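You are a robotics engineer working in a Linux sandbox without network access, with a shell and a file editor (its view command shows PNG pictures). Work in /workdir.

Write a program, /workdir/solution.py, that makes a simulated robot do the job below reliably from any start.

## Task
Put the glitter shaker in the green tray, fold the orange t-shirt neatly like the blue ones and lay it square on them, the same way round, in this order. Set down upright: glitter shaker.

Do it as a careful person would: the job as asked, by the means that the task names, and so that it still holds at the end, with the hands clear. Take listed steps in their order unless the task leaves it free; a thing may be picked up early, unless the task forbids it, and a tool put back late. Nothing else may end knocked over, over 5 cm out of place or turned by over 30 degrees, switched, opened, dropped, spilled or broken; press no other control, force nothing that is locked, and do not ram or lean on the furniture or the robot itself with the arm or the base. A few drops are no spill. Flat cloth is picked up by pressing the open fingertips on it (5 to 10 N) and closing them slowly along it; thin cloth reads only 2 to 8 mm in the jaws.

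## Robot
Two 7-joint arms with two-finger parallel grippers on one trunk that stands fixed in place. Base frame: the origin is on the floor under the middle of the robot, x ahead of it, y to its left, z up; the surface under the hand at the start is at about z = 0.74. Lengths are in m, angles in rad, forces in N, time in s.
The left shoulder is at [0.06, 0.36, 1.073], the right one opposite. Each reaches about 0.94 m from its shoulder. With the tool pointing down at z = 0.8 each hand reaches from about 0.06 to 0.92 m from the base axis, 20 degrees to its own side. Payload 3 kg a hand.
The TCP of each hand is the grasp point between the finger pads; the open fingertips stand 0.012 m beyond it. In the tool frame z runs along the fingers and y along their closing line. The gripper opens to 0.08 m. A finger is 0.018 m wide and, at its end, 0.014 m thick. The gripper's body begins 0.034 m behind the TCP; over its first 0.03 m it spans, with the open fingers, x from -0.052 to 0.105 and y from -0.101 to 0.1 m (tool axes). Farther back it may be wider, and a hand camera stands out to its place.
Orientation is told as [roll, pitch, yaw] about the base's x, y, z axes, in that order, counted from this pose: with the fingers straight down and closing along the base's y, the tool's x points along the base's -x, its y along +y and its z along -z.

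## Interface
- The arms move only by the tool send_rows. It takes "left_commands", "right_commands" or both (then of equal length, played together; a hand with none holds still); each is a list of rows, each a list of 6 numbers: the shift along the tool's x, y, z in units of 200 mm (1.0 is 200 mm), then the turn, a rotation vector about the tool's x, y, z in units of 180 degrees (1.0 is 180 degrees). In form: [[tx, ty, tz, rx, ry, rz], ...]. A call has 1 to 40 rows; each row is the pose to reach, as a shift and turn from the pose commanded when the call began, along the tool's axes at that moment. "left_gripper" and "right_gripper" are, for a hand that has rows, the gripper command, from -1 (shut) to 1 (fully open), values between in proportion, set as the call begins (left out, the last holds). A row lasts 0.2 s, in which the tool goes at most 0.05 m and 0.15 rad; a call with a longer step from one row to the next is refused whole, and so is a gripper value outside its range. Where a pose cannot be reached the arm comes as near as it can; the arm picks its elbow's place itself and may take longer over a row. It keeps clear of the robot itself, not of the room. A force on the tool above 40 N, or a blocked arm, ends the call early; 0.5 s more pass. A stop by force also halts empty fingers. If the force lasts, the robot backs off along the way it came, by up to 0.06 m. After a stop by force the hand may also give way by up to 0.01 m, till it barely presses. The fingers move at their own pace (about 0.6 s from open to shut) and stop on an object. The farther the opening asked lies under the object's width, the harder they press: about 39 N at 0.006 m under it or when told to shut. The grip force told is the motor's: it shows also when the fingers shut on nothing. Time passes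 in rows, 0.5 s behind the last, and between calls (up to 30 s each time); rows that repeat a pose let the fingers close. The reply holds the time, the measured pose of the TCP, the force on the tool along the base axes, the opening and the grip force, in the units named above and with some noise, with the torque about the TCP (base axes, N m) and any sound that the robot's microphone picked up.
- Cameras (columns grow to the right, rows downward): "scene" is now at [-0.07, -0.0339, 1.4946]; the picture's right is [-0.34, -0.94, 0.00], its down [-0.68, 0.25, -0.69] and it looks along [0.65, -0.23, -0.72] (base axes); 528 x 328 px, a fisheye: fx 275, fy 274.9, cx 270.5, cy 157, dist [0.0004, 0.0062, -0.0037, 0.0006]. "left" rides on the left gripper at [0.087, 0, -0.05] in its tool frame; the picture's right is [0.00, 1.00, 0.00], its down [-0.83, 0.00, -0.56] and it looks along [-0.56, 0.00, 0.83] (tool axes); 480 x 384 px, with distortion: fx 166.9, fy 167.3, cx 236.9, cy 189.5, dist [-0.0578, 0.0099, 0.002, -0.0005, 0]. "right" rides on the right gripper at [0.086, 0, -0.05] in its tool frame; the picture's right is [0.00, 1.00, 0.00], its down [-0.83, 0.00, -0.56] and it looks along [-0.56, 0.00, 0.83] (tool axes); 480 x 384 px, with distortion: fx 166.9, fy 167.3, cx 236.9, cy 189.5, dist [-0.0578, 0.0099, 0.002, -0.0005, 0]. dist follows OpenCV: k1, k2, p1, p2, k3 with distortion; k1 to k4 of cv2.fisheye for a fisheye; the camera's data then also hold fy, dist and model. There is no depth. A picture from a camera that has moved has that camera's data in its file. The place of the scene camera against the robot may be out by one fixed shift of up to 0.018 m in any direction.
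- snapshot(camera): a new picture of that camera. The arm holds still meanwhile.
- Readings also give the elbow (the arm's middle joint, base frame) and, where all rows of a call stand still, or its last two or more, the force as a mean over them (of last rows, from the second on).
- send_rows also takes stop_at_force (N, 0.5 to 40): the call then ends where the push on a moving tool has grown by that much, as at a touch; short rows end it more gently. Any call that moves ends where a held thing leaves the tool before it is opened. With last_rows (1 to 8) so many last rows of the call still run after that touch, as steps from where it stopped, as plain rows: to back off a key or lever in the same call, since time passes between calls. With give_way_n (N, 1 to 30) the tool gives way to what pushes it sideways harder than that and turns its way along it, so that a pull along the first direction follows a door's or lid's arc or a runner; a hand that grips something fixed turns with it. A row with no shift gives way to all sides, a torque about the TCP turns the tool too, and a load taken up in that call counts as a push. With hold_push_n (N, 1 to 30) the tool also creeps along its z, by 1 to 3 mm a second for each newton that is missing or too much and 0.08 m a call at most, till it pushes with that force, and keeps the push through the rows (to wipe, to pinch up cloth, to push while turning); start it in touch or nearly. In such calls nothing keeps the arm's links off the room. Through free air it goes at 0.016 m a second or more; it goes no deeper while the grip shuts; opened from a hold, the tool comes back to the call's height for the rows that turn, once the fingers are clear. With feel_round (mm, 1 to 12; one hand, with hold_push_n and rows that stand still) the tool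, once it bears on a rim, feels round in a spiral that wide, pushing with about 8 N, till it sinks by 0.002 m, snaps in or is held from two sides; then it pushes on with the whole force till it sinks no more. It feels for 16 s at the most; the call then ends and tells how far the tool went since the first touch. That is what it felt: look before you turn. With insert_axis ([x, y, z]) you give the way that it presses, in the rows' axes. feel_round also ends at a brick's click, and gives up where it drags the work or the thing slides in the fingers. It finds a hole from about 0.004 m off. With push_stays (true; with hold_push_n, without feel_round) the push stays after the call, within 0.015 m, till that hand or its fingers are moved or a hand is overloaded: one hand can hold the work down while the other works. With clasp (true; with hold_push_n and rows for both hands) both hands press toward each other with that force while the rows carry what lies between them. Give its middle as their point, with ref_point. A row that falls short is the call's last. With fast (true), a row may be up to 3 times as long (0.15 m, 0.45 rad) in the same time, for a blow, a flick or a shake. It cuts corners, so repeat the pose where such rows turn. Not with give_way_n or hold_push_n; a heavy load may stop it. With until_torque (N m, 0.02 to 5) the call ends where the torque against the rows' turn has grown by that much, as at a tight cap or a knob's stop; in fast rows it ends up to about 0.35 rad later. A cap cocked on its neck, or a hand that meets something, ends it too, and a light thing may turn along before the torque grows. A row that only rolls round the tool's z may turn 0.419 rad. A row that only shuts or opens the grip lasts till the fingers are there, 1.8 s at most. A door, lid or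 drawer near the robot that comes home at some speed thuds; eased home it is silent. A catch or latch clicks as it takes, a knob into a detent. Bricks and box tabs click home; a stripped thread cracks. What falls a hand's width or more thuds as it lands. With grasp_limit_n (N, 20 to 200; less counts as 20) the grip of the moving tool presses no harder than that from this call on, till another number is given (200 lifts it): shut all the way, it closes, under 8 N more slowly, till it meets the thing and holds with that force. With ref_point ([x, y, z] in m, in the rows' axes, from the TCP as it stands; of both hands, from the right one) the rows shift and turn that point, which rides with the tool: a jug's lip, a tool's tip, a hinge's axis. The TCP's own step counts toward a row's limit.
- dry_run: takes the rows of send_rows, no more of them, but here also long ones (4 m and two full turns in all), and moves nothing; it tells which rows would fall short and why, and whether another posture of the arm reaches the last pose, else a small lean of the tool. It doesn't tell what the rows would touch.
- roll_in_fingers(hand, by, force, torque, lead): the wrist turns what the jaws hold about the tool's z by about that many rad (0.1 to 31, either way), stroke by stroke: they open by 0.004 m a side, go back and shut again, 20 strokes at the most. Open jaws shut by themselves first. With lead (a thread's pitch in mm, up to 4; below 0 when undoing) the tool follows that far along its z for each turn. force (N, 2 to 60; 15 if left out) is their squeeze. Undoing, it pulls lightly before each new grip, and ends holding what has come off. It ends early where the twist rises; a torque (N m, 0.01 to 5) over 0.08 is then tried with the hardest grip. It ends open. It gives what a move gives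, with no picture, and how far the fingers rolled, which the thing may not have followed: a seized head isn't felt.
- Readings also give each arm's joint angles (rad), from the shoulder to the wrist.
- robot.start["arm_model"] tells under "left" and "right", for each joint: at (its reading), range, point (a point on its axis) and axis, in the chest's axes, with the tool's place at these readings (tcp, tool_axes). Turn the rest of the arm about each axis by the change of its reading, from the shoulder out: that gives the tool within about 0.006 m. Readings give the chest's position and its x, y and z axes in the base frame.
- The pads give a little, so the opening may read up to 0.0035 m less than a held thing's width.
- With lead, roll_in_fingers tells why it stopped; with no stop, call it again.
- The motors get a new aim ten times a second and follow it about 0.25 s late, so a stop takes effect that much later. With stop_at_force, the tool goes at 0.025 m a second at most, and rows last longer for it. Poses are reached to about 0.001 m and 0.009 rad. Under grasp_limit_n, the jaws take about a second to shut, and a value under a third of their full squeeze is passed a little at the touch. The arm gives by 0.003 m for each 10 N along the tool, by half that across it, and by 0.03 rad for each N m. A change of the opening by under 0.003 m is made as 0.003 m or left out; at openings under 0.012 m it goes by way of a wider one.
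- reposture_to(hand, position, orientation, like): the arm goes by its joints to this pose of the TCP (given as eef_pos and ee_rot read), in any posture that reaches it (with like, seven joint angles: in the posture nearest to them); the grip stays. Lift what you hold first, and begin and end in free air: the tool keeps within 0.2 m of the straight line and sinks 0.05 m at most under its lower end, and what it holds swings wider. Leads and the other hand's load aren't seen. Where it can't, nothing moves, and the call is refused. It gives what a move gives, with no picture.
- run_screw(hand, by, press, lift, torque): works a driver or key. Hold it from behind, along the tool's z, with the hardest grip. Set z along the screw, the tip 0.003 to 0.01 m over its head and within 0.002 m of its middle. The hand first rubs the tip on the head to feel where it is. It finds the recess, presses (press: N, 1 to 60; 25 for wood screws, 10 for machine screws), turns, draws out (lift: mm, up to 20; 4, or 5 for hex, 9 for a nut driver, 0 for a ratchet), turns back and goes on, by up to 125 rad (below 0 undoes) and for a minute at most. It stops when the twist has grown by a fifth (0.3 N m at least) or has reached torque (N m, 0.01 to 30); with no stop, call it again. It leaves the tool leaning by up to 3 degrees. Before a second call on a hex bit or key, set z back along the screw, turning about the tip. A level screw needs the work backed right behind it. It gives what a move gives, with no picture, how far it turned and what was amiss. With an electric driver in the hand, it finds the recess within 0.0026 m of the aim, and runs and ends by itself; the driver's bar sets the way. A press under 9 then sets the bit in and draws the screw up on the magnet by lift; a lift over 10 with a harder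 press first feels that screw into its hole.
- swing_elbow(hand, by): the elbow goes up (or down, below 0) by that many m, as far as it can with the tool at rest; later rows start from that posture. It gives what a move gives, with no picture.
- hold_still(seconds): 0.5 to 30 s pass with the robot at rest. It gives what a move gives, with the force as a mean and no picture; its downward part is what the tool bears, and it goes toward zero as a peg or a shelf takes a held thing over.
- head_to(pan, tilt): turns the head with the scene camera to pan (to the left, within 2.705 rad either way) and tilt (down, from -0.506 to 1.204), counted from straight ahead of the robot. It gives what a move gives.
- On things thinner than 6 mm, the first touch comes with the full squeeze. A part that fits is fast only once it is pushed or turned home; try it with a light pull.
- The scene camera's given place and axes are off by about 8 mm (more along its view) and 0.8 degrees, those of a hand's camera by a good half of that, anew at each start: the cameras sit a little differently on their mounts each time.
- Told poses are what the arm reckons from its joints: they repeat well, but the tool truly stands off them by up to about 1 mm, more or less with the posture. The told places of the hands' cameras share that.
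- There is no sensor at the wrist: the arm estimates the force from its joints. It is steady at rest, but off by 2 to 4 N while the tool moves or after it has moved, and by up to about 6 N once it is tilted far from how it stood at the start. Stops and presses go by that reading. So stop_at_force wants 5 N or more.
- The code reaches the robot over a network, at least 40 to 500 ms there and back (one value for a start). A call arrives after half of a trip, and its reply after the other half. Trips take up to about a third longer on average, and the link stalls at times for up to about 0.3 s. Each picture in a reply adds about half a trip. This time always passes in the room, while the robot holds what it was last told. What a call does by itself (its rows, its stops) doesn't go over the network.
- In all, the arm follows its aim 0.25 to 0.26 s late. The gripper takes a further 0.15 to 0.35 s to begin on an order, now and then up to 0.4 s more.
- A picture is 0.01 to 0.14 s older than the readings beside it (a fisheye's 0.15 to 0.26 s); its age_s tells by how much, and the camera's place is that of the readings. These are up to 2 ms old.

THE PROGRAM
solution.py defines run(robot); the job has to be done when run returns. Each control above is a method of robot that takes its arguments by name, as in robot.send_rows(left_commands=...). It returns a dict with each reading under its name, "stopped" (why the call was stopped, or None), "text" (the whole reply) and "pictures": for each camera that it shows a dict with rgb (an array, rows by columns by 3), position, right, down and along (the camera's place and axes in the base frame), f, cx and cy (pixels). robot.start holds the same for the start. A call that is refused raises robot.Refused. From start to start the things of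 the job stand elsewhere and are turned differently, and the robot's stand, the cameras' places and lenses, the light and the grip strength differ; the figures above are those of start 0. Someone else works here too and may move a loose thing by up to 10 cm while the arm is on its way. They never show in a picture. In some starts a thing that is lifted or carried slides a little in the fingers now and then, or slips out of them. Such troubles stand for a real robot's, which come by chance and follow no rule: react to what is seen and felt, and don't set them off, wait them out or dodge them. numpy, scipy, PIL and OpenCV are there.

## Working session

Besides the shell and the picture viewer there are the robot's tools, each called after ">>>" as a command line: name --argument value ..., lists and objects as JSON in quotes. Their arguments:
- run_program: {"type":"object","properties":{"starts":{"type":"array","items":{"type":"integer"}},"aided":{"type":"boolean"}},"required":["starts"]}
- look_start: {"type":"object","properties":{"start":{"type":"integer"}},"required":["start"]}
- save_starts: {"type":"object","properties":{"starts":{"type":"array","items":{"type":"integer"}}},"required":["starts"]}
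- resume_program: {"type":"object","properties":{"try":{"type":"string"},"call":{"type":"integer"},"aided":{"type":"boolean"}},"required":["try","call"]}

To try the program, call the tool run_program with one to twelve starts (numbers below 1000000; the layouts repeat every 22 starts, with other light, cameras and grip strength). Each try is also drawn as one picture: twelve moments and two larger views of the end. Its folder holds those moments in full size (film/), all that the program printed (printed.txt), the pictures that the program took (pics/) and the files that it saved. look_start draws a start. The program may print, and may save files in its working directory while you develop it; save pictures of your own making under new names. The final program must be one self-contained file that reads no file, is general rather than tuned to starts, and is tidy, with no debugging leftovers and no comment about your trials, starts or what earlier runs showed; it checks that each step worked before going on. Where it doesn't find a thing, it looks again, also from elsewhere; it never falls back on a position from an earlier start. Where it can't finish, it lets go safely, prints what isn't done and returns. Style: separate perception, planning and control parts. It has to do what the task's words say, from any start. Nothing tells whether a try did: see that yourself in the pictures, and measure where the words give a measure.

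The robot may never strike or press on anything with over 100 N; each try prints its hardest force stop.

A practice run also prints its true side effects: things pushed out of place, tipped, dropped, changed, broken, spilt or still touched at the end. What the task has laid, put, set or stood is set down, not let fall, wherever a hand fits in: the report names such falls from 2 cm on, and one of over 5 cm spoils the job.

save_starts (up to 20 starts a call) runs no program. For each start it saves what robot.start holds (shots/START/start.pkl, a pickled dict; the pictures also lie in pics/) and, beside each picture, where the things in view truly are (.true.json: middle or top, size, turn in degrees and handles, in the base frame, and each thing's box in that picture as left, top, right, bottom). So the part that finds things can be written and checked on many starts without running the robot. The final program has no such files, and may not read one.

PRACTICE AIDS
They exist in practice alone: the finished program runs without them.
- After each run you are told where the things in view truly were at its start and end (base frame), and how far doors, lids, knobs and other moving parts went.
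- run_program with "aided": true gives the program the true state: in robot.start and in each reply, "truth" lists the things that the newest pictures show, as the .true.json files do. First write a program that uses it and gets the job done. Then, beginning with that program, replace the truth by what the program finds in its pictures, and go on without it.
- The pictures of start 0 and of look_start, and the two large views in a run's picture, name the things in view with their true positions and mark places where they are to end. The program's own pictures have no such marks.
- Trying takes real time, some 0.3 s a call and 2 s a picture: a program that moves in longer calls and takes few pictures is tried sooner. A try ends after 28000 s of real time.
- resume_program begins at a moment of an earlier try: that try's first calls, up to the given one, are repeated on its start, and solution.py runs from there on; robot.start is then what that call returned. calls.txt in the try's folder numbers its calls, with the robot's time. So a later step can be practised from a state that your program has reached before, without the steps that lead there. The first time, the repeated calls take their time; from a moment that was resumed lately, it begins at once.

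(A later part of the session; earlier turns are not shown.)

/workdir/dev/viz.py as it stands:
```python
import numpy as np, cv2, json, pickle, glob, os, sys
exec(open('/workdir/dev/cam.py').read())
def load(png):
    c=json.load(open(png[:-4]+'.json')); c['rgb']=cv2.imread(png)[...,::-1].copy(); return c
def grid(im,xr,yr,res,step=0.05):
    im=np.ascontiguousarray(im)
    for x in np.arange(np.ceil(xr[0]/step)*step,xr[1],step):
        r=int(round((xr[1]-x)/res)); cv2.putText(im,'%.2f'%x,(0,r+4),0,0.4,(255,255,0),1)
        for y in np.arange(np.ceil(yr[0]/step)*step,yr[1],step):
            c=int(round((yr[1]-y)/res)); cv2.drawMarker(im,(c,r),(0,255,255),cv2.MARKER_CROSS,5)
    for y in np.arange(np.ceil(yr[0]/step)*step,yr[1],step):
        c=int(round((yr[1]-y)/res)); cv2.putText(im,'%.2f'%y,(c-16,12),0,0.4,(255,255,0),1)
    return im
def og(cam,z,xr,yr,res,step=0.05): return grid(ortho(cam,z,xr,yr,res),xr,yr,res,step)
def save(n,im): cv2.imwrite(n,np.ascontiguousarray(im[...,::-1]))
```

```bash
cd /workdir; cat src/e_job.py src/z_dev.py
```

```text
# ---------------------------------------------------------------- the job

PARKED = {"left": Pose([0.58, 0.40, 1.02], 0.0), "right": Pose([0.62, -0.44, 1.02], 0.0)}


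def posts(hand, *places, z=1.03):
    return [(hand, Pose([x, y, z], 0.0)) for x, y in places]


class Job:
    def __init__(self, robot):
        self.arms = Arms(robot)
        self.eyes = Eyes(robot, self.arms)
        self.edge = self.tray = self.shaker = self.shirt = self.pile = self.pile_home = None
        self.obstacles = []

    def survey(self):
        self.arms.move(PARKED, grip={hand: OPEN for hand in HANDS})
        views = [self.eyes.view(hand) for hand in HANDS]
        line = table_edge(views)
        if line is None:
            line = self.eyes.search("the table's edge", lambda view: table_edge([view]),
                                    posts("left", (0.52, 0.3), (0.45, 0.2)))
        self.edge = line[1]
        self.tray = find_tray(views[0]) or self.see_tray()
        self.obstacles = [outline for view in views for name in ("orange", "blue")
                          for outline, _ in view.shapes(name, TABLE + 0.012, 0.004)]

    def see_tray(self):
        return self.eyes.search("the tray", find_tray,
                                [("left", None)] + posts("left", (0.66, 0.35), (0.74, 0.45), (0.6, 0.15)))

    def see_shaker(self):
        places = [("right", None)] + posts("right", (0.55, -0.3), (0.7, -0.1), (0.72, -0.5), (0.55, -0.1))
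        places += [("right", PARKED["right"])] + posts("left", (0.55, 0.1), (0.7, 0.3), (0.55, 0.4))
        return self.eyes.search("the shaker", lambda view: find_shaker(view, self.edge), places)

    def take_shaker(self, hand, foot, tilt):
        """Grasps the shaker; returns None, or where it stands if it was not there or not caught."""
        grasp = shaker_grasp(hand, foot, self.obstacles, tilt)
        self.arms.move({hand: grasp.shifted(up=0.13)}, {hand: grasp.shifted(up=0.075)}, grip={hand: OPEN})
        seen = find_shaker(self.eyes.view(hand), self.edge)
        if seen is None:
            self.arms.move(self.arms.raised(0.1, [hand]), PARKED)
            return self.see_shaker()
        if length(seen - foot) > 0.015:
            return seen
        if not self.arms.attempt({hand: grasp.shifted(seen - foot, 0.05)}, {hand: grasp.shifted(seen - foot)}, step=0.02):
            self.arms.grip({hand: 0.0}, grasp_limit_n=25)
            if self.holds_shaker(hand):
                return None
        self.arms.grip({hand: OPEN}, grasp_limit_n=200)
        self.arms.move(self.arms.raised(0.12, [hand]), PARKED)
        return self.see_shaker()

    def holds_shaker(self, hand):
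        return abs(self.arms.width(hand) - 2 * SHAKER_RADIUS) < 0.007

    def set_shaker(self, hand, spot, floor):
        """Carries the shaker to a spot and stands it there; returns whether it stayed in the fingers."""
        held = self.arms.pose[hand]
        tilt = length(held.lean)
        yaw = bearing(at(spot, 0.0) - SHOULDER[hand]) if tilt else 0.0
        above = Pose(at(spot, held.place[2] + 0.065), yaw, tilt * way(yaw))
        kept = not self.arms.attempt(self.arms.raised(0.065, [hand]), {hand: above}) and self.holds_shaker(hand)
        if kept and floor > TABLE:
            tray = self.glimpse_tray(hand)
            if tray is not None:
                above = above.shifted(tray.origin - spot)
        if kept:
            down = above.shifted(up=floor - TABLE - 0.065)
            self.arms.attempt({hand: above}, {hand: down.shifted(up=0.03)})
            self.arms.attempt({hand: down.shifted(up=-0.004)}, step=0.004, stop_at_force=5)
            kept = self.holds_shaker(hand)
        self.arms.grip({hand: 0.058}, grasp_limit_n=200)
        self.arms.move(self.arms.raised(0.03, [hand]), self.arms.raised(0.11, [hand]), step=0.03)
        return kept

    def glimpse_tray(self, hand):
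        return None

    def place_shaker(self):
        foot = self.see_shaker()
        for _ in range(8):
            tilt = length(lean_for("left", at(self.tray.origin, CLEAR)))
            hand = "left" if reach("left", foot) < UPRIGHT_REACH + 0.005 else "right"
            self.arms.move({other: PARKED[other] for other in HANDS if other != hand})
            if hand == "left":
                self.tray = self.see_tray()
            elsewhere = self.take_shaker(hand, foot, tilt if hand == "left" else 0.0)
            if elsewhere is not None:
                foot = elsewhere
                continue
            spot = self.tray.origin if hand == "left" else handover_spot(self.edge, self.obstacles, foot)
            self.set_shaker(hand, spot, TABLE + (0.004 if hand == "left" else 0.0))
            if hand == "right":
                foot = spot
                continue
            self.arms.move({"left": look_pose("left", spot, 0.97, ahead=0.15)}, grip={"left": OPEN})
            self.tray = self.see_tray()
            foot = find_shaker(self.eyes.view("left"), self.edge, TRAY_RIM - 0.015)
            if foot is None:
                foot = self.see_shaker()
            if np.abs(self.tray.local(foot)).max() < 0.04:
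                self.shaker = foot
                return
        raise Trouble("the shaker is not in the tray")

    def see_shirt(self, hand, places, z=TABLE + 0.006):
        def whole_shirt(view):
            outline, whole = find_shirt(view, z)
            return outline if whole else None
        return self.eyes.search("the whole shirt", whole_shirt, posts(hand, *places, z=1.05))

    def take_sleeves(self):
        heights = {"left": TABLE + 0.017, "right": TABLE + 0.008}
        for _ in range(4):
            heap = self.see_shirt("left", [(0.64, 0.08), (0.7, 0.0), (0.56, 0.1), (0.7, 0.2)], TABLE + 0.012)
            angle = main_axis(heap, QUARTER) - 0.05
            poses = {hand: sleeve_pinch(hand, heap, angle, self.shaker) for hand in HANDS}
            self.arms.move({hand: look_pose(hand, pose.place[:2], 0.91, pose.yaw) for hand, pose in poses.items()},
                           grip={"left": 0.04, "right": 0.052})
            ends = {hand: find_shirt(self.eyes.view(hand), heights[hand])[0] for hand in HANDS}
            if any(end is None for end in ends.values()):
                continue
            closer = {hand: sleeve_pinch(hand, ends[hand], angle, self.shaker) for hand in HANDS}
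            if all(length(closer[hand].place - poses[hand].place) < 0.03 for hand in HANDS):
                self.arms.move({hand: pose.shifted(up=0.08) for hand, pose in closer.items()})
                if not self.arms.pinch(closer):
                    return
                self.arms.let_go(HANDS)
            self.arms.move({"right": PARKED["right"]})
        raise Trouble("cannot get hold of the sleeves")

    def spread_shirt(self):
        arms = self.arms
        self.take_sleeves()
        self.shirt = folding_place(self.edge, self.tray)
        y = self.shirt.point(SHIRT_LONG - 0.25)[1]
        arms.carry(arms.raised(0.08), *shake_out(y, self.edge))
        arms.carry({"right": Pose([0.86, y - 0.21, PILE_TOP + 0.02], QUARTER)})
        arms.let_go(["right"])
        for _ in range(3):
            arms.move({"right": Pose([self.edge + 0.07, y + 0.09, 0.93], 0.0)}, grip={"right": 0.04})
            outline = find_shirt(self.eyes.view("right"), TABLE + 0.003)[0]
            if outline is None:
                break
            pose = hem_pinch(outline)
            arms.move({"right": pose.shifted(up=0.05)})
            if not arms.pinch({"right": pose}):
                return
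            arms.let_go(["right"])
        raise Trouble("cannot get hold of the hem")

    def fold_near_side(self):
        rise, lay, fold = lay_sideways(self.shirt)
        self.arms.carry(*rise, step=0.045)
        self.arms.carry(*lay[:2])
        self.arms.carry(*lay[2:])
        self.arms.carry(*fold, step=0.03)
        self.arms.let_go(HANDS)


# ================= development harness
import os, pickle, time, traceback
START = int(os.path.basename(os.getcwd()).split('start')[-1]) if 'start' in os.path.basename(os.getcwd()) else -1
FILM = set(); import sys; _out = sys.stdout
PICS = {}; TAG = ['x', 0]; T0 = time.time()
def brief(truth):
    out = []
    for t in truth or []:
        n = t['name']
        if n == 'orange t-shirt': out.append('shirt ABCD %s N %s' % (t['own_corners'], t['neck']))
        elif n in ('glitter shaker', 'small tray', 'folded blue t-shirt'): out.append('%s %s %s %s' % (n[:7], t['centre'], t['yaw'], t.get('tilt')))
    return ' | '.join(out)
class Spy:
    def __init__(s, robot): s.r = robot; s.start = robot.start; s.Refused = robot.Refused; s.calls = 0
    def __getattr__(s, k): return getattr(s.r, k)
    def send_rows(s, **kw):
        r = s.r.send_rows(**kw); s.calls += 1
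        hs = [h for h in HANDS if h + '_commands' in kw]
        print('  %d t%.0f n%d' % (s.calls, r['clock'], len(kw[hs[0] + '_commands'])), *['%s%s F%s w%s' % (h[0], r[h + '_eef_pos'], r[h + '_contact_force'], r[h + '_grip_width']) for h in hs])
        for l in r['text'].split('\n'):
            if l and not l.startswith(('left_', 'right_', 'chest', 'head', 'clock', 'left joints', 'right joints', 'truth')): print('  >>', l[:260])
        if TAG[0] in FILM and len(kw[hs[0] + '_commands']) > 6: s.snapshot('scene')
        return r
    def snapshot(s, camera):
        r = s.r.snapshot(camera=camera); s.calls += 1
        name = '%s%d%s' % (TAG[0], TAG[1], camera[0]); TAG[1] += 1
        p = dict(r['pictures'][camera]); p['things'] = r.get('truth'); PICS[name] = p; p['name'] = name; s.last = p
        for t in r.get('truth') or []:
            if t['name'] == 'orange t-shirt': p['truth'] = t
        print('  %d PIC' % s.calls, name, brief(r.get('truth')))
        return r
_view = Eyes.view
def view(self, hand):
    v = _view(self, hand); p = self.robot.last; p['told'] = p['position']; p['position'] = v.eye; p['shift'] = v.shift
    return v
Eyes.view = view
def state(job):
    d = {k: (('F', v.origin, v.angle) if isinstance(v, Frame) else v) for k, v in job.__dict__.items() if k not in ('arms', 'eyes')}
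    return dict(job=d, shifts=job.eyes.shifts, pose={h: (p.place, p.yaw, p.lean) for h, p in job.arms.pose.items()})
def restore(job, st):
    for k, v in st['job'].items(): setattr(job, k, Frame(v[1], v[2]) if isinstance(v, tuple) and len(v) == 3 and isinstance(v[0], str) else v)
    job.eyes.shifts = st['shifts']; job.arms.pose = {h: Pose(*p) for h, p in st['pose'].items()}
def dev_run(robot, steps, st=None):
    spy = Spy(robot); robot.start.setdefault('pictures', {}); job = Job(spy); states = {}
    sys.stdout = open('log.txt', 'w', buffering=1); verdict = 'DONE'
    if st: restore(job, st)
    else: robot.head_to(pan=0.0, tilt=0.7); spy.calls += 1
    try:
        for tag, step in steps:
            TAG[:] = [tag, 0]; print('== %s call %d real %.0f' % (tag, spy.calls, time.time() - T0))
            states[tag] = dict(state(job), call=spy.calls)
            getattr(job, step)() if isinstance(step, str) else step(job)
        states['end'] = dict(state(job), call=spy.calls)
        print('DONE real %.0f' % (time.time() - T0))
    except Exception as e:
        print('FAIL', tag, repr(e)); traceback.print_exc(file=sys.stdout); verdict = 'FAIL %s %r' % (tag, e)
    pickle.dump(PICS, open('pics.pkl', 'wb')); pickle.dump(states, open('states.pkl', 'wb'))
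    sys.stdout = _out; print(verdict[:160])
def overview(job):
    y = job.shirt.origin[1]
    job.arms.move(dict(left=Pose([0.66, y + 0.35, 1.04], 0.0), right=Pose([0.66, y + 0.04, 1.04], 0.0)))
    job.eyes.view('left'); job.eyes.view('right')
```

```bash
cd /workdir; cat dev/lg.sh dev/pick.py dev/multi.py dev/util.py; cat dev/e14.py dev/e30.py dev/e29.py; ls runs | tail -15
```

```text
# lg.sh run start from-tag : short log
awk -v t="== $3" 'index($0,t)==1{p=1} p' /workdir/runs/$1_start$2/log.txt | sed -e 's/ | folded[^|]*//g' -e 's/ | small t[^|]*//' -e 's/; the commanded pose now.*//' | if [ -z "$5" ]; then sed -e 's/\(PIC [a-z0-9]*\).*/\1/'; else cat; fi | cut -c1-${W:-200} | head -${4:-60}
import sys,pickle,cv2,numpy as np,glob
ims=[]
for it in sys.argv[1].split(','):
    r,n=it.split(':'); R=glob.glob('/workdir/runs/'+(r if '_' in r else r+'_*'))[0]; P=pickle.load(open(R+'/pics.pkl','rb'))
    im=P[n]['rgb'][...,::-1]
    if P[n]['model']=='fisheye': im=cv2.resize(im[20:260,115:415],(480,384),interpolation=cv2.INTER_CUBIC)
    sc=float(sys.argv[3]) if len(sys.argv)>3 else 1
    im=cv2.resize(im,None,fx=sc,fy=sc,interpolation=cv2.INTER_CUBIC); cv2.putText(im,it,(5,18),0,0.6,(0,255,255),2); ims.append(im)
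cols=int(sys.argv[2])
while len(ims)%cols: ims.append(np.zeros_like(ims[0]))
cv2.imwrite('/workdir/tmp/a.png',np.vstack([np.hstack(ims[i:i+cols]) for i in range(0,len(ims),cols)]))
exec(open('/workdir/dev/viz.py').read())
# usage: multi.py run starts name z x0 x1 y0 y1 res cols  (z=raw for plain pictures)
run,starts,names=sys.argv[1],sys.argv[2],sys.argv[3]
dirs=sorted(glob.glob('/workdir/runs/%s_start*'%run),key=lambda d:int(d.split('start')[-1])) if starts=='all' else ['/workdir/runs/%s_start%s'%(run,s) for s in starts.split(',')]
ims=[]
for R in dirs:
  try: P=pickle.load(open(R+'/pics.pkl','rb'))
  except Exception: P={}
  for n in names.split(','):
    if sys.argv[4]=='raw':
        sc=float(sys.argv[5]); cols=int(sys.argv[6])
        if n in P:
            im=P[n]['rgb']
            if P[n]['model']=='fisheye': im=im[20:260,115:415]
        else: im=np.zeros((384,480,3),np.uint8)
        im=cv2.resize(im,(int(480*sc),int(384*sc)),interpolation=cv2.INTER_AREA if sc<1 else cv2.INTER_CUBIC)
    else:
        z=float(sys.argv[4]); xr=tuple(map(float,sys.argv[5:7])); yr=tuple(map(float,sys.argv[7:9])); res=float(sys.argv[9]); cols=int(sys.argv[10])
        if n in P:
            im=og(P[n],z,xr,yr,res,0.05 if res<0.0011 else 0.1); t=P[n].get('truth')
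            if t:
                for l,p in zip('ABCDN',t['own_corners']+[t['neck']]):
                    c=(int((yr[1]-p[1])/res),int((xr[1]-p[0])/res)); cv2.circle(im,c,3,(0,0,255),1); cv2.putText(im,l,(c[0]+6,c[1]),0,0.45,(0,0,255),1)
        else: im=None
    if im is not None: cv2.putText(im,R.split('start')[-1]+' '+n,(36,30),0,0.55,(255,255,255),2)
    ims.append(im)
ref=[i for i in ims if i is not None][0]; ims=[np.zeros_like(ref) if i is None else i for i in ims]
while len(ims)%cols: ims.append(np.zeros_like(ref))
save('/workdir/tmp/b.png',np.vstack([np.hstack(ims[i:i+cols]) for i in range(0,len(ims),cols)]))
PI=np.pi
def truth(robot,name='orange t-shirt'):
    r=robot.snapshot(camera='scene')
    return [t for t in r['truth'] if t['name']==name][0]
def rot(a): return np.array([[np.cos(a),-np.sin(a)],[np.sin(a),np.cos(a)]])
def up(A,dz,hands=HANDS,d=(0,0)): return {h:Pose(A.pose[h].p+[d[0],d[1],dz],A.pose[h].yaw,A.pose[h].lean) for h in hands}
def pile_truth(robot,D,name):
    r=robot.snapshot(camera='right'); D.snap(name,'right')
    b=sorted([t for t in r['truth'] if t['name']=='folded blue t-shirt'],key=lambda t:t['centre'][2]); print([(t['centre'],t['yaw']) for t in b])
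    return [(np.array(t['centre'][:2]),np.radians(t['yaw']+90)) for t in b]
def push(A,D,c0,a0,c1,a1,side,tilt):
    """side -1: from the right."""
    w=a1-a0; w=w if abs(w)>1e-3 else 1e-3
    v=rot(-a0-w/2)@(c1-c0)*(w/2)/np.sin(w/2)
    s=np.clip((0.016*w+side*0.107*v[0])/v[1],-0.06,0.06); print('push',v,w,s)
    def hand(t,gap,z):
        a=a0+w*t; c=c0+(rot(a0+w*t/2)@v)*2*np.sin(w*t/2)/w
        p=at(c+rot(a)@[s,side*(0.107+0.012+gap)],z)
        ln=-side*way(a+PI/2)*tilt if tilt else None
        return dict(right=Pose(p,a+PI/2,ln))
    z=0.762
    if not A.move(hand(0,0.03,0.88),step=0.048,grip={'right':0.08}): return False
    if not A.move(hand(0,0.03,z),hand(0,0.01,z),step=0.03): return False
    if not A.move(*[hand(t,0,z) for t in np.linspace(0,1,9)],step=0.02): return False
    D.tick('pushed')
    return A.move(hand(1,0.025,z),hand(1,0.03,0.88))
def drop(yaw,lean,w):
    Q=attitude(yaw,lean); return abs(Q[2,0])*0.009+abs(Q[2,1])*(w/2+0.014)-Q[2,2]*0.012
def on(h,p,yaw,w,dz=0.0,lean=None):
    lean=lean_for(h,at(p,0.755)) if lean is None else np.array(lean,float)
    return Pose(at(p,0.7415+drop(yaw,lean,w)+dz),yaw,lean)
def run(robot):
    A = Arms(robot); D=Dbg(robot,A)
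    cd=np.radians(20)
    L=np.array([0.868,0.108])-0.017*way(cd)+np.array([0,-0.004]); R=np.array([0.772,-0.184])-0.014*way(np.radians(0))+np.array([0,-0.002])
    yl=cd-PI/2
    ll=lean_for('left',at(L,0.753),toward=way(yl)); print(ll)
    A.move(dict(left=Pose(at(L,0.80),yl,ll),right=Pose(at(R,0.80),PI/2)),step=0.048,grip={'left':0.03,'right':0.026})
    A.move(dict(left=Pose(at(L,0.754),yl,ll),right=Pose(at(R,0.7525),PI/2)),step=0.02); D.tick('touch')
    A.grip({'left':0,'right':0}); D.tick('shut')
    D.snap('l1','left'); D.snap('r1','right')
    xc=0.725
    def over(s,**k):
        out={}
        for h,G,yaw in (('left',np.array([0.84,0.105]),yl+(-PI/2-yl)*min(1,s)),('right',np.array([0.765,-0.222]),PI/2)):
            r=G[0]-xc
            out[h]=Pose([xc+r*np.cos(s)+0.008*s/3,G[1],max(0.757+r*np.sin(s)*0.8,0.768)],yaw)
        return dict(out,**k)
    A.move(*[over(s) for s in (0.4,1.0,1.5,2.0,2.5,3.0)],step=0.03); D.tick('fold')
    A.grip({'left':0.02,'right':0.02})
    look=dict(left=Pose([0.66,0.12,1.0],0,[-0.1,0]),right=Pose([0.66,-0.25,1.0],0))
    A.move({h:Pose(A.pose[h].p+[-0.04,0,0],A.pose[h].yaw) for h in HANDS},{h:Pose(A.pose[h].p+[-0.05,0,0.08],A.pose[h].yaw) for h in HANDS},look,step=0.04); D.tick('look')
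    D.snap('l5','left'); D.snap('r5','right')
    def dry(name,*stages):
        paths=A.trace(stages,step=0.1,turn=0.4)
        r=robot.dry_run(**{h+'_commands':A.rows(h,p) for h,p in paths.items()})
        print(name,len(paths['left']),r['text'][:260].replace('\n',' | '))
    for y in (0.0,-0.1,-0.2):
      for ln in (0.15,0.3):
        dry((y,ln),dict(left=Pose([0.71,0.19,0.85],-PI,[0,0])),
            dict(left=Pose([0.71,0.19,0.757],-PI,[0,0]),right=Pose([0.53,0.19,0.757],0,[ln,0])),
            dict(left=Pose([0.71,y,0.77],-PI,lean_for('left',np.array([0.71,y,0.77]),np.array([0,-1.0]))),right=Pose([0.53,y,0.77],0,[ln,0])))
def run(robot):
    A = Arms(robot); D=Dbg(robot,A)
    n0=np.array([0.615,0.185]); n1=np.array([0.61,0.08]); T=np.radians(60); z=0.7535
    def two(s,z=z,**k):
        th=T*s; n=n0+(n1-n0)*s**1.2+np.array([0.02*np.sin(PI*s),0]); r=n-0.25*way(PI/2+th)
        yr=PI/2+th
        ln=lean_for('right',at(r,0.7535),-way(yr)) if s>0.25 else np.zeros(2)
        return dict(left=Pose(at(n,z),-PI/2+th,[0,0]),right=Pose(at(r,z),yr,ln),**k)
    A.move(two(0,0.82),step=0.048,grip={'left':0.03,'right':0.06})
    A.move(two(0),step=0.02); D.tick('touch')
    ok=A.move(*[two(s) for s in np.arange(1,11)/10],step=0.03); D.tick('turn')
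    A.move(up(A,0.08),dict(right=Pose([0.62,-0.4,0.95],PI/2)),dict(left=Pose([0.68,0.05,1.0],0,[-0.1,0])),step=0.048)
    D.snap('l0','left'); t=D.truth
    N=np.array(t['neck'][:2]); hem=(np.array(t['own_corners'][0][:2])+np.array(t['own_corners'][1][:2]))/2
    a=bearing(hem-N); e=way(a); n=way(a+PI/2); print(N,hem,np.degrees(a),np.linalg.norm(hem-N))
    def pair(c,a,z,hs=0.084,**k):
        n=way(a+PI/2); l=at(c+n*hs,z); r=at(c-n*hs,z)
        return dict(left=Pose(l,a-PI/2,lean_for('left',l)-n*0.05),right=Pose(r,a+PI/2,lean_for('right',r)+n*0.05),**k)
    g=N+e*0.022
    A.move(dict(left=pair(g,a,0.88)['left']),pair(g,a,0.84),step=0.048,grip={'left':0.055,'right':0.055})
    D.snap('lp','left'); D.snap('rp','right')
    if not A.move(pair(g,a,0.753),step=0.02): return
    D.tick('touch')
    A.grip({'left':0,'right':0}); D.tick('shut'); D.snap('lq','left'); D.snap('rq','right')
    if not A.move(pair(g,a,0.82),pair(g+0.06*e,a,0.98),pair(g+0.14*e,a/2,1.12),pair(np.array([0.78,-0.05]),0,1.21,hold=3),step=0.04): return
    D.tick('hang'); D.snap('s1','scene'); D.snap('l1','left'); D.snap('r1','right')
    def P(d,z,**k): return pair(np.array([0.80+d,-0.05]),0,z,**k)
    if not A.move(P(0,1.19,hold=2),P(-0.02,1.16),P(-0.10,1.11),P(-0.22,1.0),P(-0.25,0.965),step=0.03): return
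    D.tick('low'); D.snap('s2','scene'); D.snap('l2','left')
    if not A.move(P(-0.2,0.955),P(-0.12,0.92),P(-0.05,0.86),P(-0.015,0.80),P(-0.01,0.775),step=0.03): return
    D.tick('fold'); D.snap('l3','left')
    A.grip({'left':0.03,'right':0.03})
    A.move(P(0.015,0.785),P(0.015,0.86),dict(left=Pose([0.6,0.3,1.0],0),right=Pose([0.66,-0.05,1.0],0))); D.snap('r4','right')
def run(robot):
    A = Arms(robot); D=Dbg(robot,A)
    h0=np.array([0.618,-0.235]); h1=np.array([0.565,-0.13]); T=np.radians(60)
    def two(s,dz=0,**k):
        th=T*s; h=h0+(h1-h0)*s**1.3; e=way(PI/2-th)
        return dict(left=on('left',h+0.265*e,-PI/2-th,0.03,dz),right=on('right',h+0.03*e,PI/2-th,0.03,dz,e*0.1),**k)
    A.move(two(0,0.07),step=0.048,grip={'left':0.03,'right':0.03})
    A.move(two(0),step=0.02); D.tick('touch')
    ok=A.move(*[two(s) for s in np.arange(1,11)/10],step=0.02); D.tick('turn')
    A.move(up(A,0.08),dict(right=Pose([0.55,-0.4,0.95],PI/2),left=Pose([0.68,0.0,1.02],0,[0,0])),step=0.048)
    D.snap('l1','left'); t=D.truth
    N=np.array(t['neck'][:2]); q=sorted([np.array(c[:2]) for c in t['corners']],key=lambda p:-np.linalg.norm(p-N))[:2]; hem=(q[0]+q[1])/2
    a=bearing(N-hem); e=way(a); n=way(a+PI/2); print(N,hem,np.degrees(a),np.linalg.norm(hem-N))
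    def pair(c,z,hs=0.078,**k):
        l=at(c+n*hs,z); r=at(c-n*hs,z)
        return dict(left=Pose(l,a-PI/2,lean_for('left',l)-n*0.08),right=Pose(r,a+PI/2),**k)
    g=hem+e*0.012
    A.move(dict(left=pair(g,0.88)['left']),pair(g,0.84),step=0.048,grip={'left':0.04,'right':0.04})
    if not A.move(pair(g,0.754),step=0.02): return
    D.tick('touch')
    A.grip({'left':0,'right':0}); D.tick('shut'); D.snap('l2','left'); D.snap('r2','right')
    cr=hem+e*0.01; r=0.205
    if not A.move(pair(g-0.02*e,0.785),pair(cr-0.2*e,0.81),step=0.03): return
    D.tick('drag'); D.snap('s2','scene')
    if not A.move(*[pair(cr-e*r*np.cos(s),0.757+r*np.sin(s)*0.75) for s in (0.7,1.1,1.5,1.9,2.3,2.7)],pair(cr+e*0.21,0.775),step=0.03): return
    D.tick('fold'); D.snap('s3','scene')
    A.grip({'left':0.03,'right':0.03})
    A.move(pair(cr+e*0.225,0.785),pair(cr+e*0.22,0.86),dict(left=Pose([0.62,-0.03,1.0],0),right=Pose([0.66,-0.45,1.0],0)),step=0.04); D.tick('look')
    D.snap('l4','left')
033_start0
034_start0
035_start0
036_start10
036_start2
036_start4
036_start9
037_start0
037_start1
037_start10
037_start2
037_start3
037_start4
037_start7
037_start9
```

```bash
cd /workdir; for s in 0 2 7; do echo "--- $s"; bash dev/lg.sh 037 $s c 60 t | cut -c1-260 | tail -22; done
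```

```text
--- 0
  48 PIC c7r glitter [0.739, 0.352, 0.77] 147.0 0 | shirt ABCD [[0.602, -0.175, 0.752], [0.607, 0.164, 0.752], [0.859, 0.259, 0.844], [0.877, -0.218, 0.745]] N [0.817, 0.002, 0.749]
  49 t73 n3 r[0.6163, 0.1444, 0.8049] F[-0.4, -1.1, 0.2] w0.0395
  50 t75 n5 r[0.6171, 0.144, 0.7564] F[-1.5, -2.2, 6.3] w0.0395
  51 t75 n1 r[0.6168, 0.144, 0.7566] F[-0.3, -2.2, 4.8] w0.0395
  52 t81 n1 r[0.6173, 0.1441, 0.7569] F[-1.2, -1.1, 4.1] w0.004
  53 t82 n2 r[0.6159, 0.1438, 0.7692] F[0.0, -0.6, 0.1] w0.0038
== d call 53 real 318
  54 t86 n17 l[0.7187, 0.1923, 1.2805] F[-1.1, -2.5, -0.5] w0.003 r[0.7202, -0.1606, 1.3104] F[-0.1, 1.9, -0.3] w0.0036
  55 PIC d0s glitter [0.739, 0.352, 0.77] 147.0 0 | shirt ABCD [[0.712, -0.219, 0.993], [0.715, -0.179, 1.283], [0.718, 0.197, 1.284], [0.748, -0.016, 0.833]] N [0.786, 0.147, 1.048]
  56 t89 n13 l[0.8084, 0.2274, 1.2224] F[-0.7, -0.6, 0.2] w0.0029 r[0.8684, -0.1193, 1.1774] F[0.5, 0.9, 1.2] w0.0036
  57 PIC d1s glitter [0.739, 0.352, 0.77] 147.0 0 | shirt ABCD [[0.861, -0.145, 0.859], [0.867, -0.134, 1.15], [0.807, 0.232, 1.224], [0.839, 0.116, 0.746]] N [0.877, 0.221, 0.988]
  58 t96 n27 l[0.3697, 0.1527, 0.7699] F[0.2, -1.9, 0.0] w0.0029 r[0.4731, -0.1849, 0.7702] F[0.4, -0.3, 0.6] w0.0034
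  59 PIC d2s glitter [0.739, 0.352, 0.77] 147.0 0 | shirt ABCD [[0.74, -0.18, 0.747], [0.479, -0.207, 0.747], [0.369, 0.157, 0.774], [0.831, 0.099, 0.746]] N [0.589, 0.215, 0.744]| folded  [0.728, -0.
  60 t100 n16 l[0.6843, 0.1519, 0.7722] F[-0.4, -1.2, -0.3] w0.0029 r[0.5859, -0.1854, 0.7688] F[-0.4, 0.5, 2.7] w0.0036
  61 PIC d3s glitter [0.739, 0.352, 0.77] 147.0 0 | shirt ABCD [[0.744, -0.18, 0.748], [0.572, -0.207, 0.758], [0.684, 0.156, 0.776], [0.831, 0.099, 0.746]] N [0.594, 0.217, 0.742]| folded  [0.728, -0
  62 t101 n1 l[0.6843, 0.1529, 0.7718] F[0.3, 0.1, -0.6] w0.0298 r[0.5861, -0.1856, 0.7677] F[0.3, -1.2, 1.7] w0.0296
  63 t103 n4 l[0.6846, 0.1531, 0.8619] F[-0.3, -0.5, -0.5] w0.0298 r[0.5858, -0.1859, 0.8579] F[-0.2, -0.7, 1.0] w0.0296
== e call 63 real 423
  64 t106 n12 l[0.659, 0.1527, 1.0393] F[-0.1, 0.2, -0.9] w0.0298 r[0.6599, -0.1578, 1.0403] F[0.3, -0.1, -0.5] w0.0296
  65 PIC e0l glitter [0.739, 0.352, 0.77] 147.0 0 | shirt ABCD [[0.744, -0.18, 0.748], [0.56, -0.208, 0.765], [0.651, 0.095, 0.787], [0.831, 0.099, 0.746]] N [0.594, 0.216, 0.742]
  66 PIC e1r glitter [0.739, 0.352, 0.77] 147.0 0 | shirt ABCD [[0.744, -0.18, 0.748], [0.56, -0.208, 0.765], [0.651, 0.095, 0.787], [0.831, 0.099, 0.746]] N [0.594, 0.216, 0.742]
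DONE real 427
--- 2
  38 PIC c7r glitter [0.808, 0.404, 0.77] 126.0 0 | shirt ABCD [[0.596, -0.122, 0.75], [0.615, 0.209, 0.741], [0.858, 0.306, 0.84], [0.87, -0.172, 0.741]] N [0.808, 0.05, 0.746]
  39 t62 n3 r[0.6124, 0.2045, 0.8036] F[-0.4, -1.5, -2.3] w0.0395
  40 t64 n5 r[0.6126, 0.2052, 0.7577] F[0.0, -2.0, 6.9] w0.0395
  41 t65 n1 r[0.6127, 0.2054, 0.7579] F[-0.5, -1.7, 5.8] w0.0398
  42 t70 n1 r[0.6127, 0.2051, 0.7582] F[0.0, -0.5, 5.4] w0.0045
  43 t71 n2 r[0.6127, 0.2044, 0.7698] F[0.6, -0.6, -0.3] w0.0045
== d call 43 real 214
  44 t76 n19 l[0.7199, 0.2402, 1.2816] F[-1.5, -2.2, 0.1] w0.003 r[0.7198, -0.1003, 1.3588] F[-1.2, 0.4, -3.1] w0.004
  45 PIC d0s glitter [0.808, 0.404, 0.77] 126.0 0 | shirt ABCD [[0.761, -0.126, 1.026], [0.698, -0.088, 1.317], [0.719, 0.243, 1.282], [0.732, -0.007, 0.864]] N [0.765, 0.165, 1.05]
  46 t79 n13 l[0.7941, 0.2964, 1.211] F[0.3, -2.0, 0.9] w0.003 r[0.8705, -0.0451, 1.1855] F[-1.6, -0.2, -1.2] w0.004
  47 PIC d1s glitter [0.808, 0.404, 0.77] 126.0 0 | shirt ABCD [[0.929, -0.056, 0.852], [0.858, -0.033, 1.137], [0.793, 0.299, 1.21], [0.833, 0.16, 0.741]] N [0.819, 0.294, 0.966]
  48 t86 n27 l[0.3686, 0.2015, 0.7709] F[0.4, -2.7, 0.9] w0.003 r[0.4704, -0.1339, 0.7698] F[0.0, 1.3, 1.2] w0.004
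  49 PIC d2s glitter [0.808, 0.404, 0.77] 126.0 0 | shirt ABCD [[0.754, -0.036, 0.742], [0.47, -0.129, 0.715], [0.368, 0.204, 0.771], [0.84, 0.158, 0.741]] N [0.585, 0.253, 0.742]| folded  [0.728, -0.
  50 t90 n16 l[0.6838, 0.2015, 0.7716] F[-0.7, -2.0, 1.1] w0.003 r[0.5844, -0.1346, 0.7686] F[0.6, 2.0, 2.4] w0.004
  51 PIC d3s glitter [0.808, 0.404, 0.77] 126.0 0 | shirt ABCD [[0.755, -0.037, 0.742], [0.549, -0.131, 0.765], [0.683, 0.204, 0.772], [0.84, 0.158, 0.741]] N [0.588, 0.254, 0.742]| folded  [0.728, -0
  52 t92 n1 l[0.6838, 0.203, 0.7714] F[0.4, -0.1, 0.8] w0.03 r[0.5844, -0.1348, 0.7677] F[0.6, 0.7, 0.7] w0.03
  53 t93 n4 l[0.6832, 0.2022, 0.8616] F[0.4, 0.0, -0.4] w0.03 r[0.5842, -0.1351, 0.8573] F[-1.0, -0.9, -2.0] w0.03
== e call 53 real 356
  54 t96 n12 l[0.6598, 0.2021, 1.0398] F[0.3, 0.5, -0.6] w0.03 r[0.6597, -0.1066, 1.0397] F[-0.6, -3.1, 0.6] w0.03
  55 PIC e0l glitter [0.808, 0.404, 0.77] 126.0 0 | shirt ABCD [[0.756, -0.037, 0.742], [0.531, -0.129, 0.759], [0.663, 0.169, 0.765], [0.84, 0.158, 0.741]] N [0.588, 0.254, 0.742]| folded  [0.728, -0
  56 PIC e1r glitter [0.808, 0.404, 0.77] 126.0 0 | shirt ABCD [[0.756, -0.037, 0.742], [0.531, -0.129, 0.759], [0.663, 0.169, 0.765], [0.84, 0.158, 0.741]] N [0.588, 0.254, 0.742]| folded  [0.728, -0
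DONE real 361
--- 7
  53 PIC c7r glitter [0.742, 0.366, 0.77] -124.0 0 | shirt ABCD [[0.598, -0.171, 0.751], [0.6, 0.168, 0.742], [0.859, 0.26, 0.847], [0.874, -0.218, 0.741]] N [0.814, 0.0, 0.76]
  54 t100 n3 r[0.6152, 0.1479, 0.8017] F[-1.2, -0.4, -0.6] w0.0395
  55 t102 n5 r[0.6153, 0.1485, 0.7542] F[-1.0, -0.2, 4.6] w0.0395
  56 t103 n1 r[0.6157, 0.1489, 0.7541] F[-2.0, -1.0, 6.2] w0.0395
  57 t105 n1 r[0.6153, 0.1489, 0.7542] F[-2.1, -0.9, 5.4] w0.0034
  58 t107 n2 r[0.6149, 0.1474, 0.7658] F[-1.3, -0.6, -0.5] w0.0034
== d call 58 real 262
  59 t111 n18 l[0.7196, 0.1933, 1.28] F[-0.5, -0.2, 0.5] w0.0031 r[0.7192, -0.159, 1.3103] F[-2.2, -1.1, 0.2] w0.0034
  60 PIC d0s glitter [0.742, 0.366, 0.77] -124.0 0 | shirt ABCD [[0.702, -0.279, 0.999], [0.721, -0.171, 1.297], [0.719, 0.198, 1.285], [0.742, 0.034, 0.788]] N [0.768, 0.19, 1.022]
  61 t117 n13 l[0.8127, 0.229, 1.2199] F[-1.3, 0.9, 1.5] w0.0031 r[0.8701, -0.1171, 1.1764] F[-1.9, -2.6, 0.9] w0.0034
  62 PIC d1s glitter [0.742, 0.366, 0.77] -124.0 0 | shirt ABCD [[0.874, -0.185, 0.851], [0.877, -0.128, 1.163], [0.811, 0.233, 1.223], [0.88, 0.165, 0.742]] N [0.858, 0.268, 0.968]
  63 t123 n22 l[0.3717, 0.1533, 0.7699] F[0.1, 0.3, 0.9] w0.0031 r[0.4733, -0.1852, 0.769] F[-0.6, -1.4, 0.2] w0.0034
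  64 PIC d2s glitter [0.742, 0.366, 0.77] -124.0 0 | shirt ABCD [[0.783, -0.203, 0.742], [0.473, -0.199, 0.756], [0.372, 0.158, 0.775], [0.869, 0.17, 0.743]] N [0.596, 0.252, 0.745]| folded  [0.724, -
  65 t128 n16 l[0.6865, 0.1538, 0.7714] F[-2.3, 0.5, 1.8] w0.0031 r[0.5871, -0.1854, 0.7675] F[-0.6, -1.5, -0.9] w0.0034
  66 PIC d3s glitter [0.742, 0.366, 0.77] -124.0 0 | shirt ABCD [[0.783, -0.203, 0.742], [0.586, -0.198, 0.754], [0.686, 0.158, 0.776], [0.869, 0.17, 0.743]] N [0.604, 0.256, 0.742]| folded  [0.724, -
  67 t134 n1 l[0.6864, 0.154, 0.7704] F[-2.6, 0.0, 1.7] w0.0302 r[0.5871, -0.1853, 0.7675] F[-0.7, -1.6, -1.1] w0.0304
  68 t136 n4 l[0.6871, 0.1537, 0.8614] F[-2.2, 0.7, 0.2] w0.0302 r[0.5876, -0.1853, 0.8575] F[-0.7, -2.0, 0.5] w0.0304
== e call 68 real 394
  69 t139 n12 l[0.6605, 0.154, 1.0398] F[-0.1, -0.4, -0.7] w0.0302 r[0.6595, -0.1566, 1.0394] F[-0.6, -1.4, -0.6] w0.0304
  70 PIC e0l glitter [0.742, 0.366, 0.77] -124.0 0 | shirt ABCD [[0.783, -0.203, 0.742], [0.598, -0.201, 0.755], [0.698, 0.145, 0.781], [0.869, 0.17, 0.743]] N [0.603, 0.256, 0.742]| folded  [0.724, -
  71 PIC e1r glitter [0.742, 0.366, 0.77] -124.0 0 | shirt ABCD [[0.783, -0.203, 0.742], [0.598, -0.201, 0.755], [0.698, 0.145, 0.781], [0.869, 0.17, 0.743]] N [0.603, 0.256, 0.742]| folded  [0.724, -
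DONE real 399
```

```bash
cd /workdir; python3 dev/multi.py 037 0,2,10,7,9 c5s,c7r,d0s,d1s raw 0.75 4; python3 -c "
import pickle
P=pickle.load(open('runs/037_start10/pics.pkl','rb')); print(list(P))"
```

```text
['a0l', 'a1r', 'b0r', 'b1r', 'b2r', 'b3l', 'b4l', 'b5l', 'b6l', 'c0l', 'c1s', 'c2l', 'c3r', 'c4s', 'c5s', 'c6r', 'd0s', 'd1s', 'd2s', 'd3s', 'e0l', 'e1r']
```

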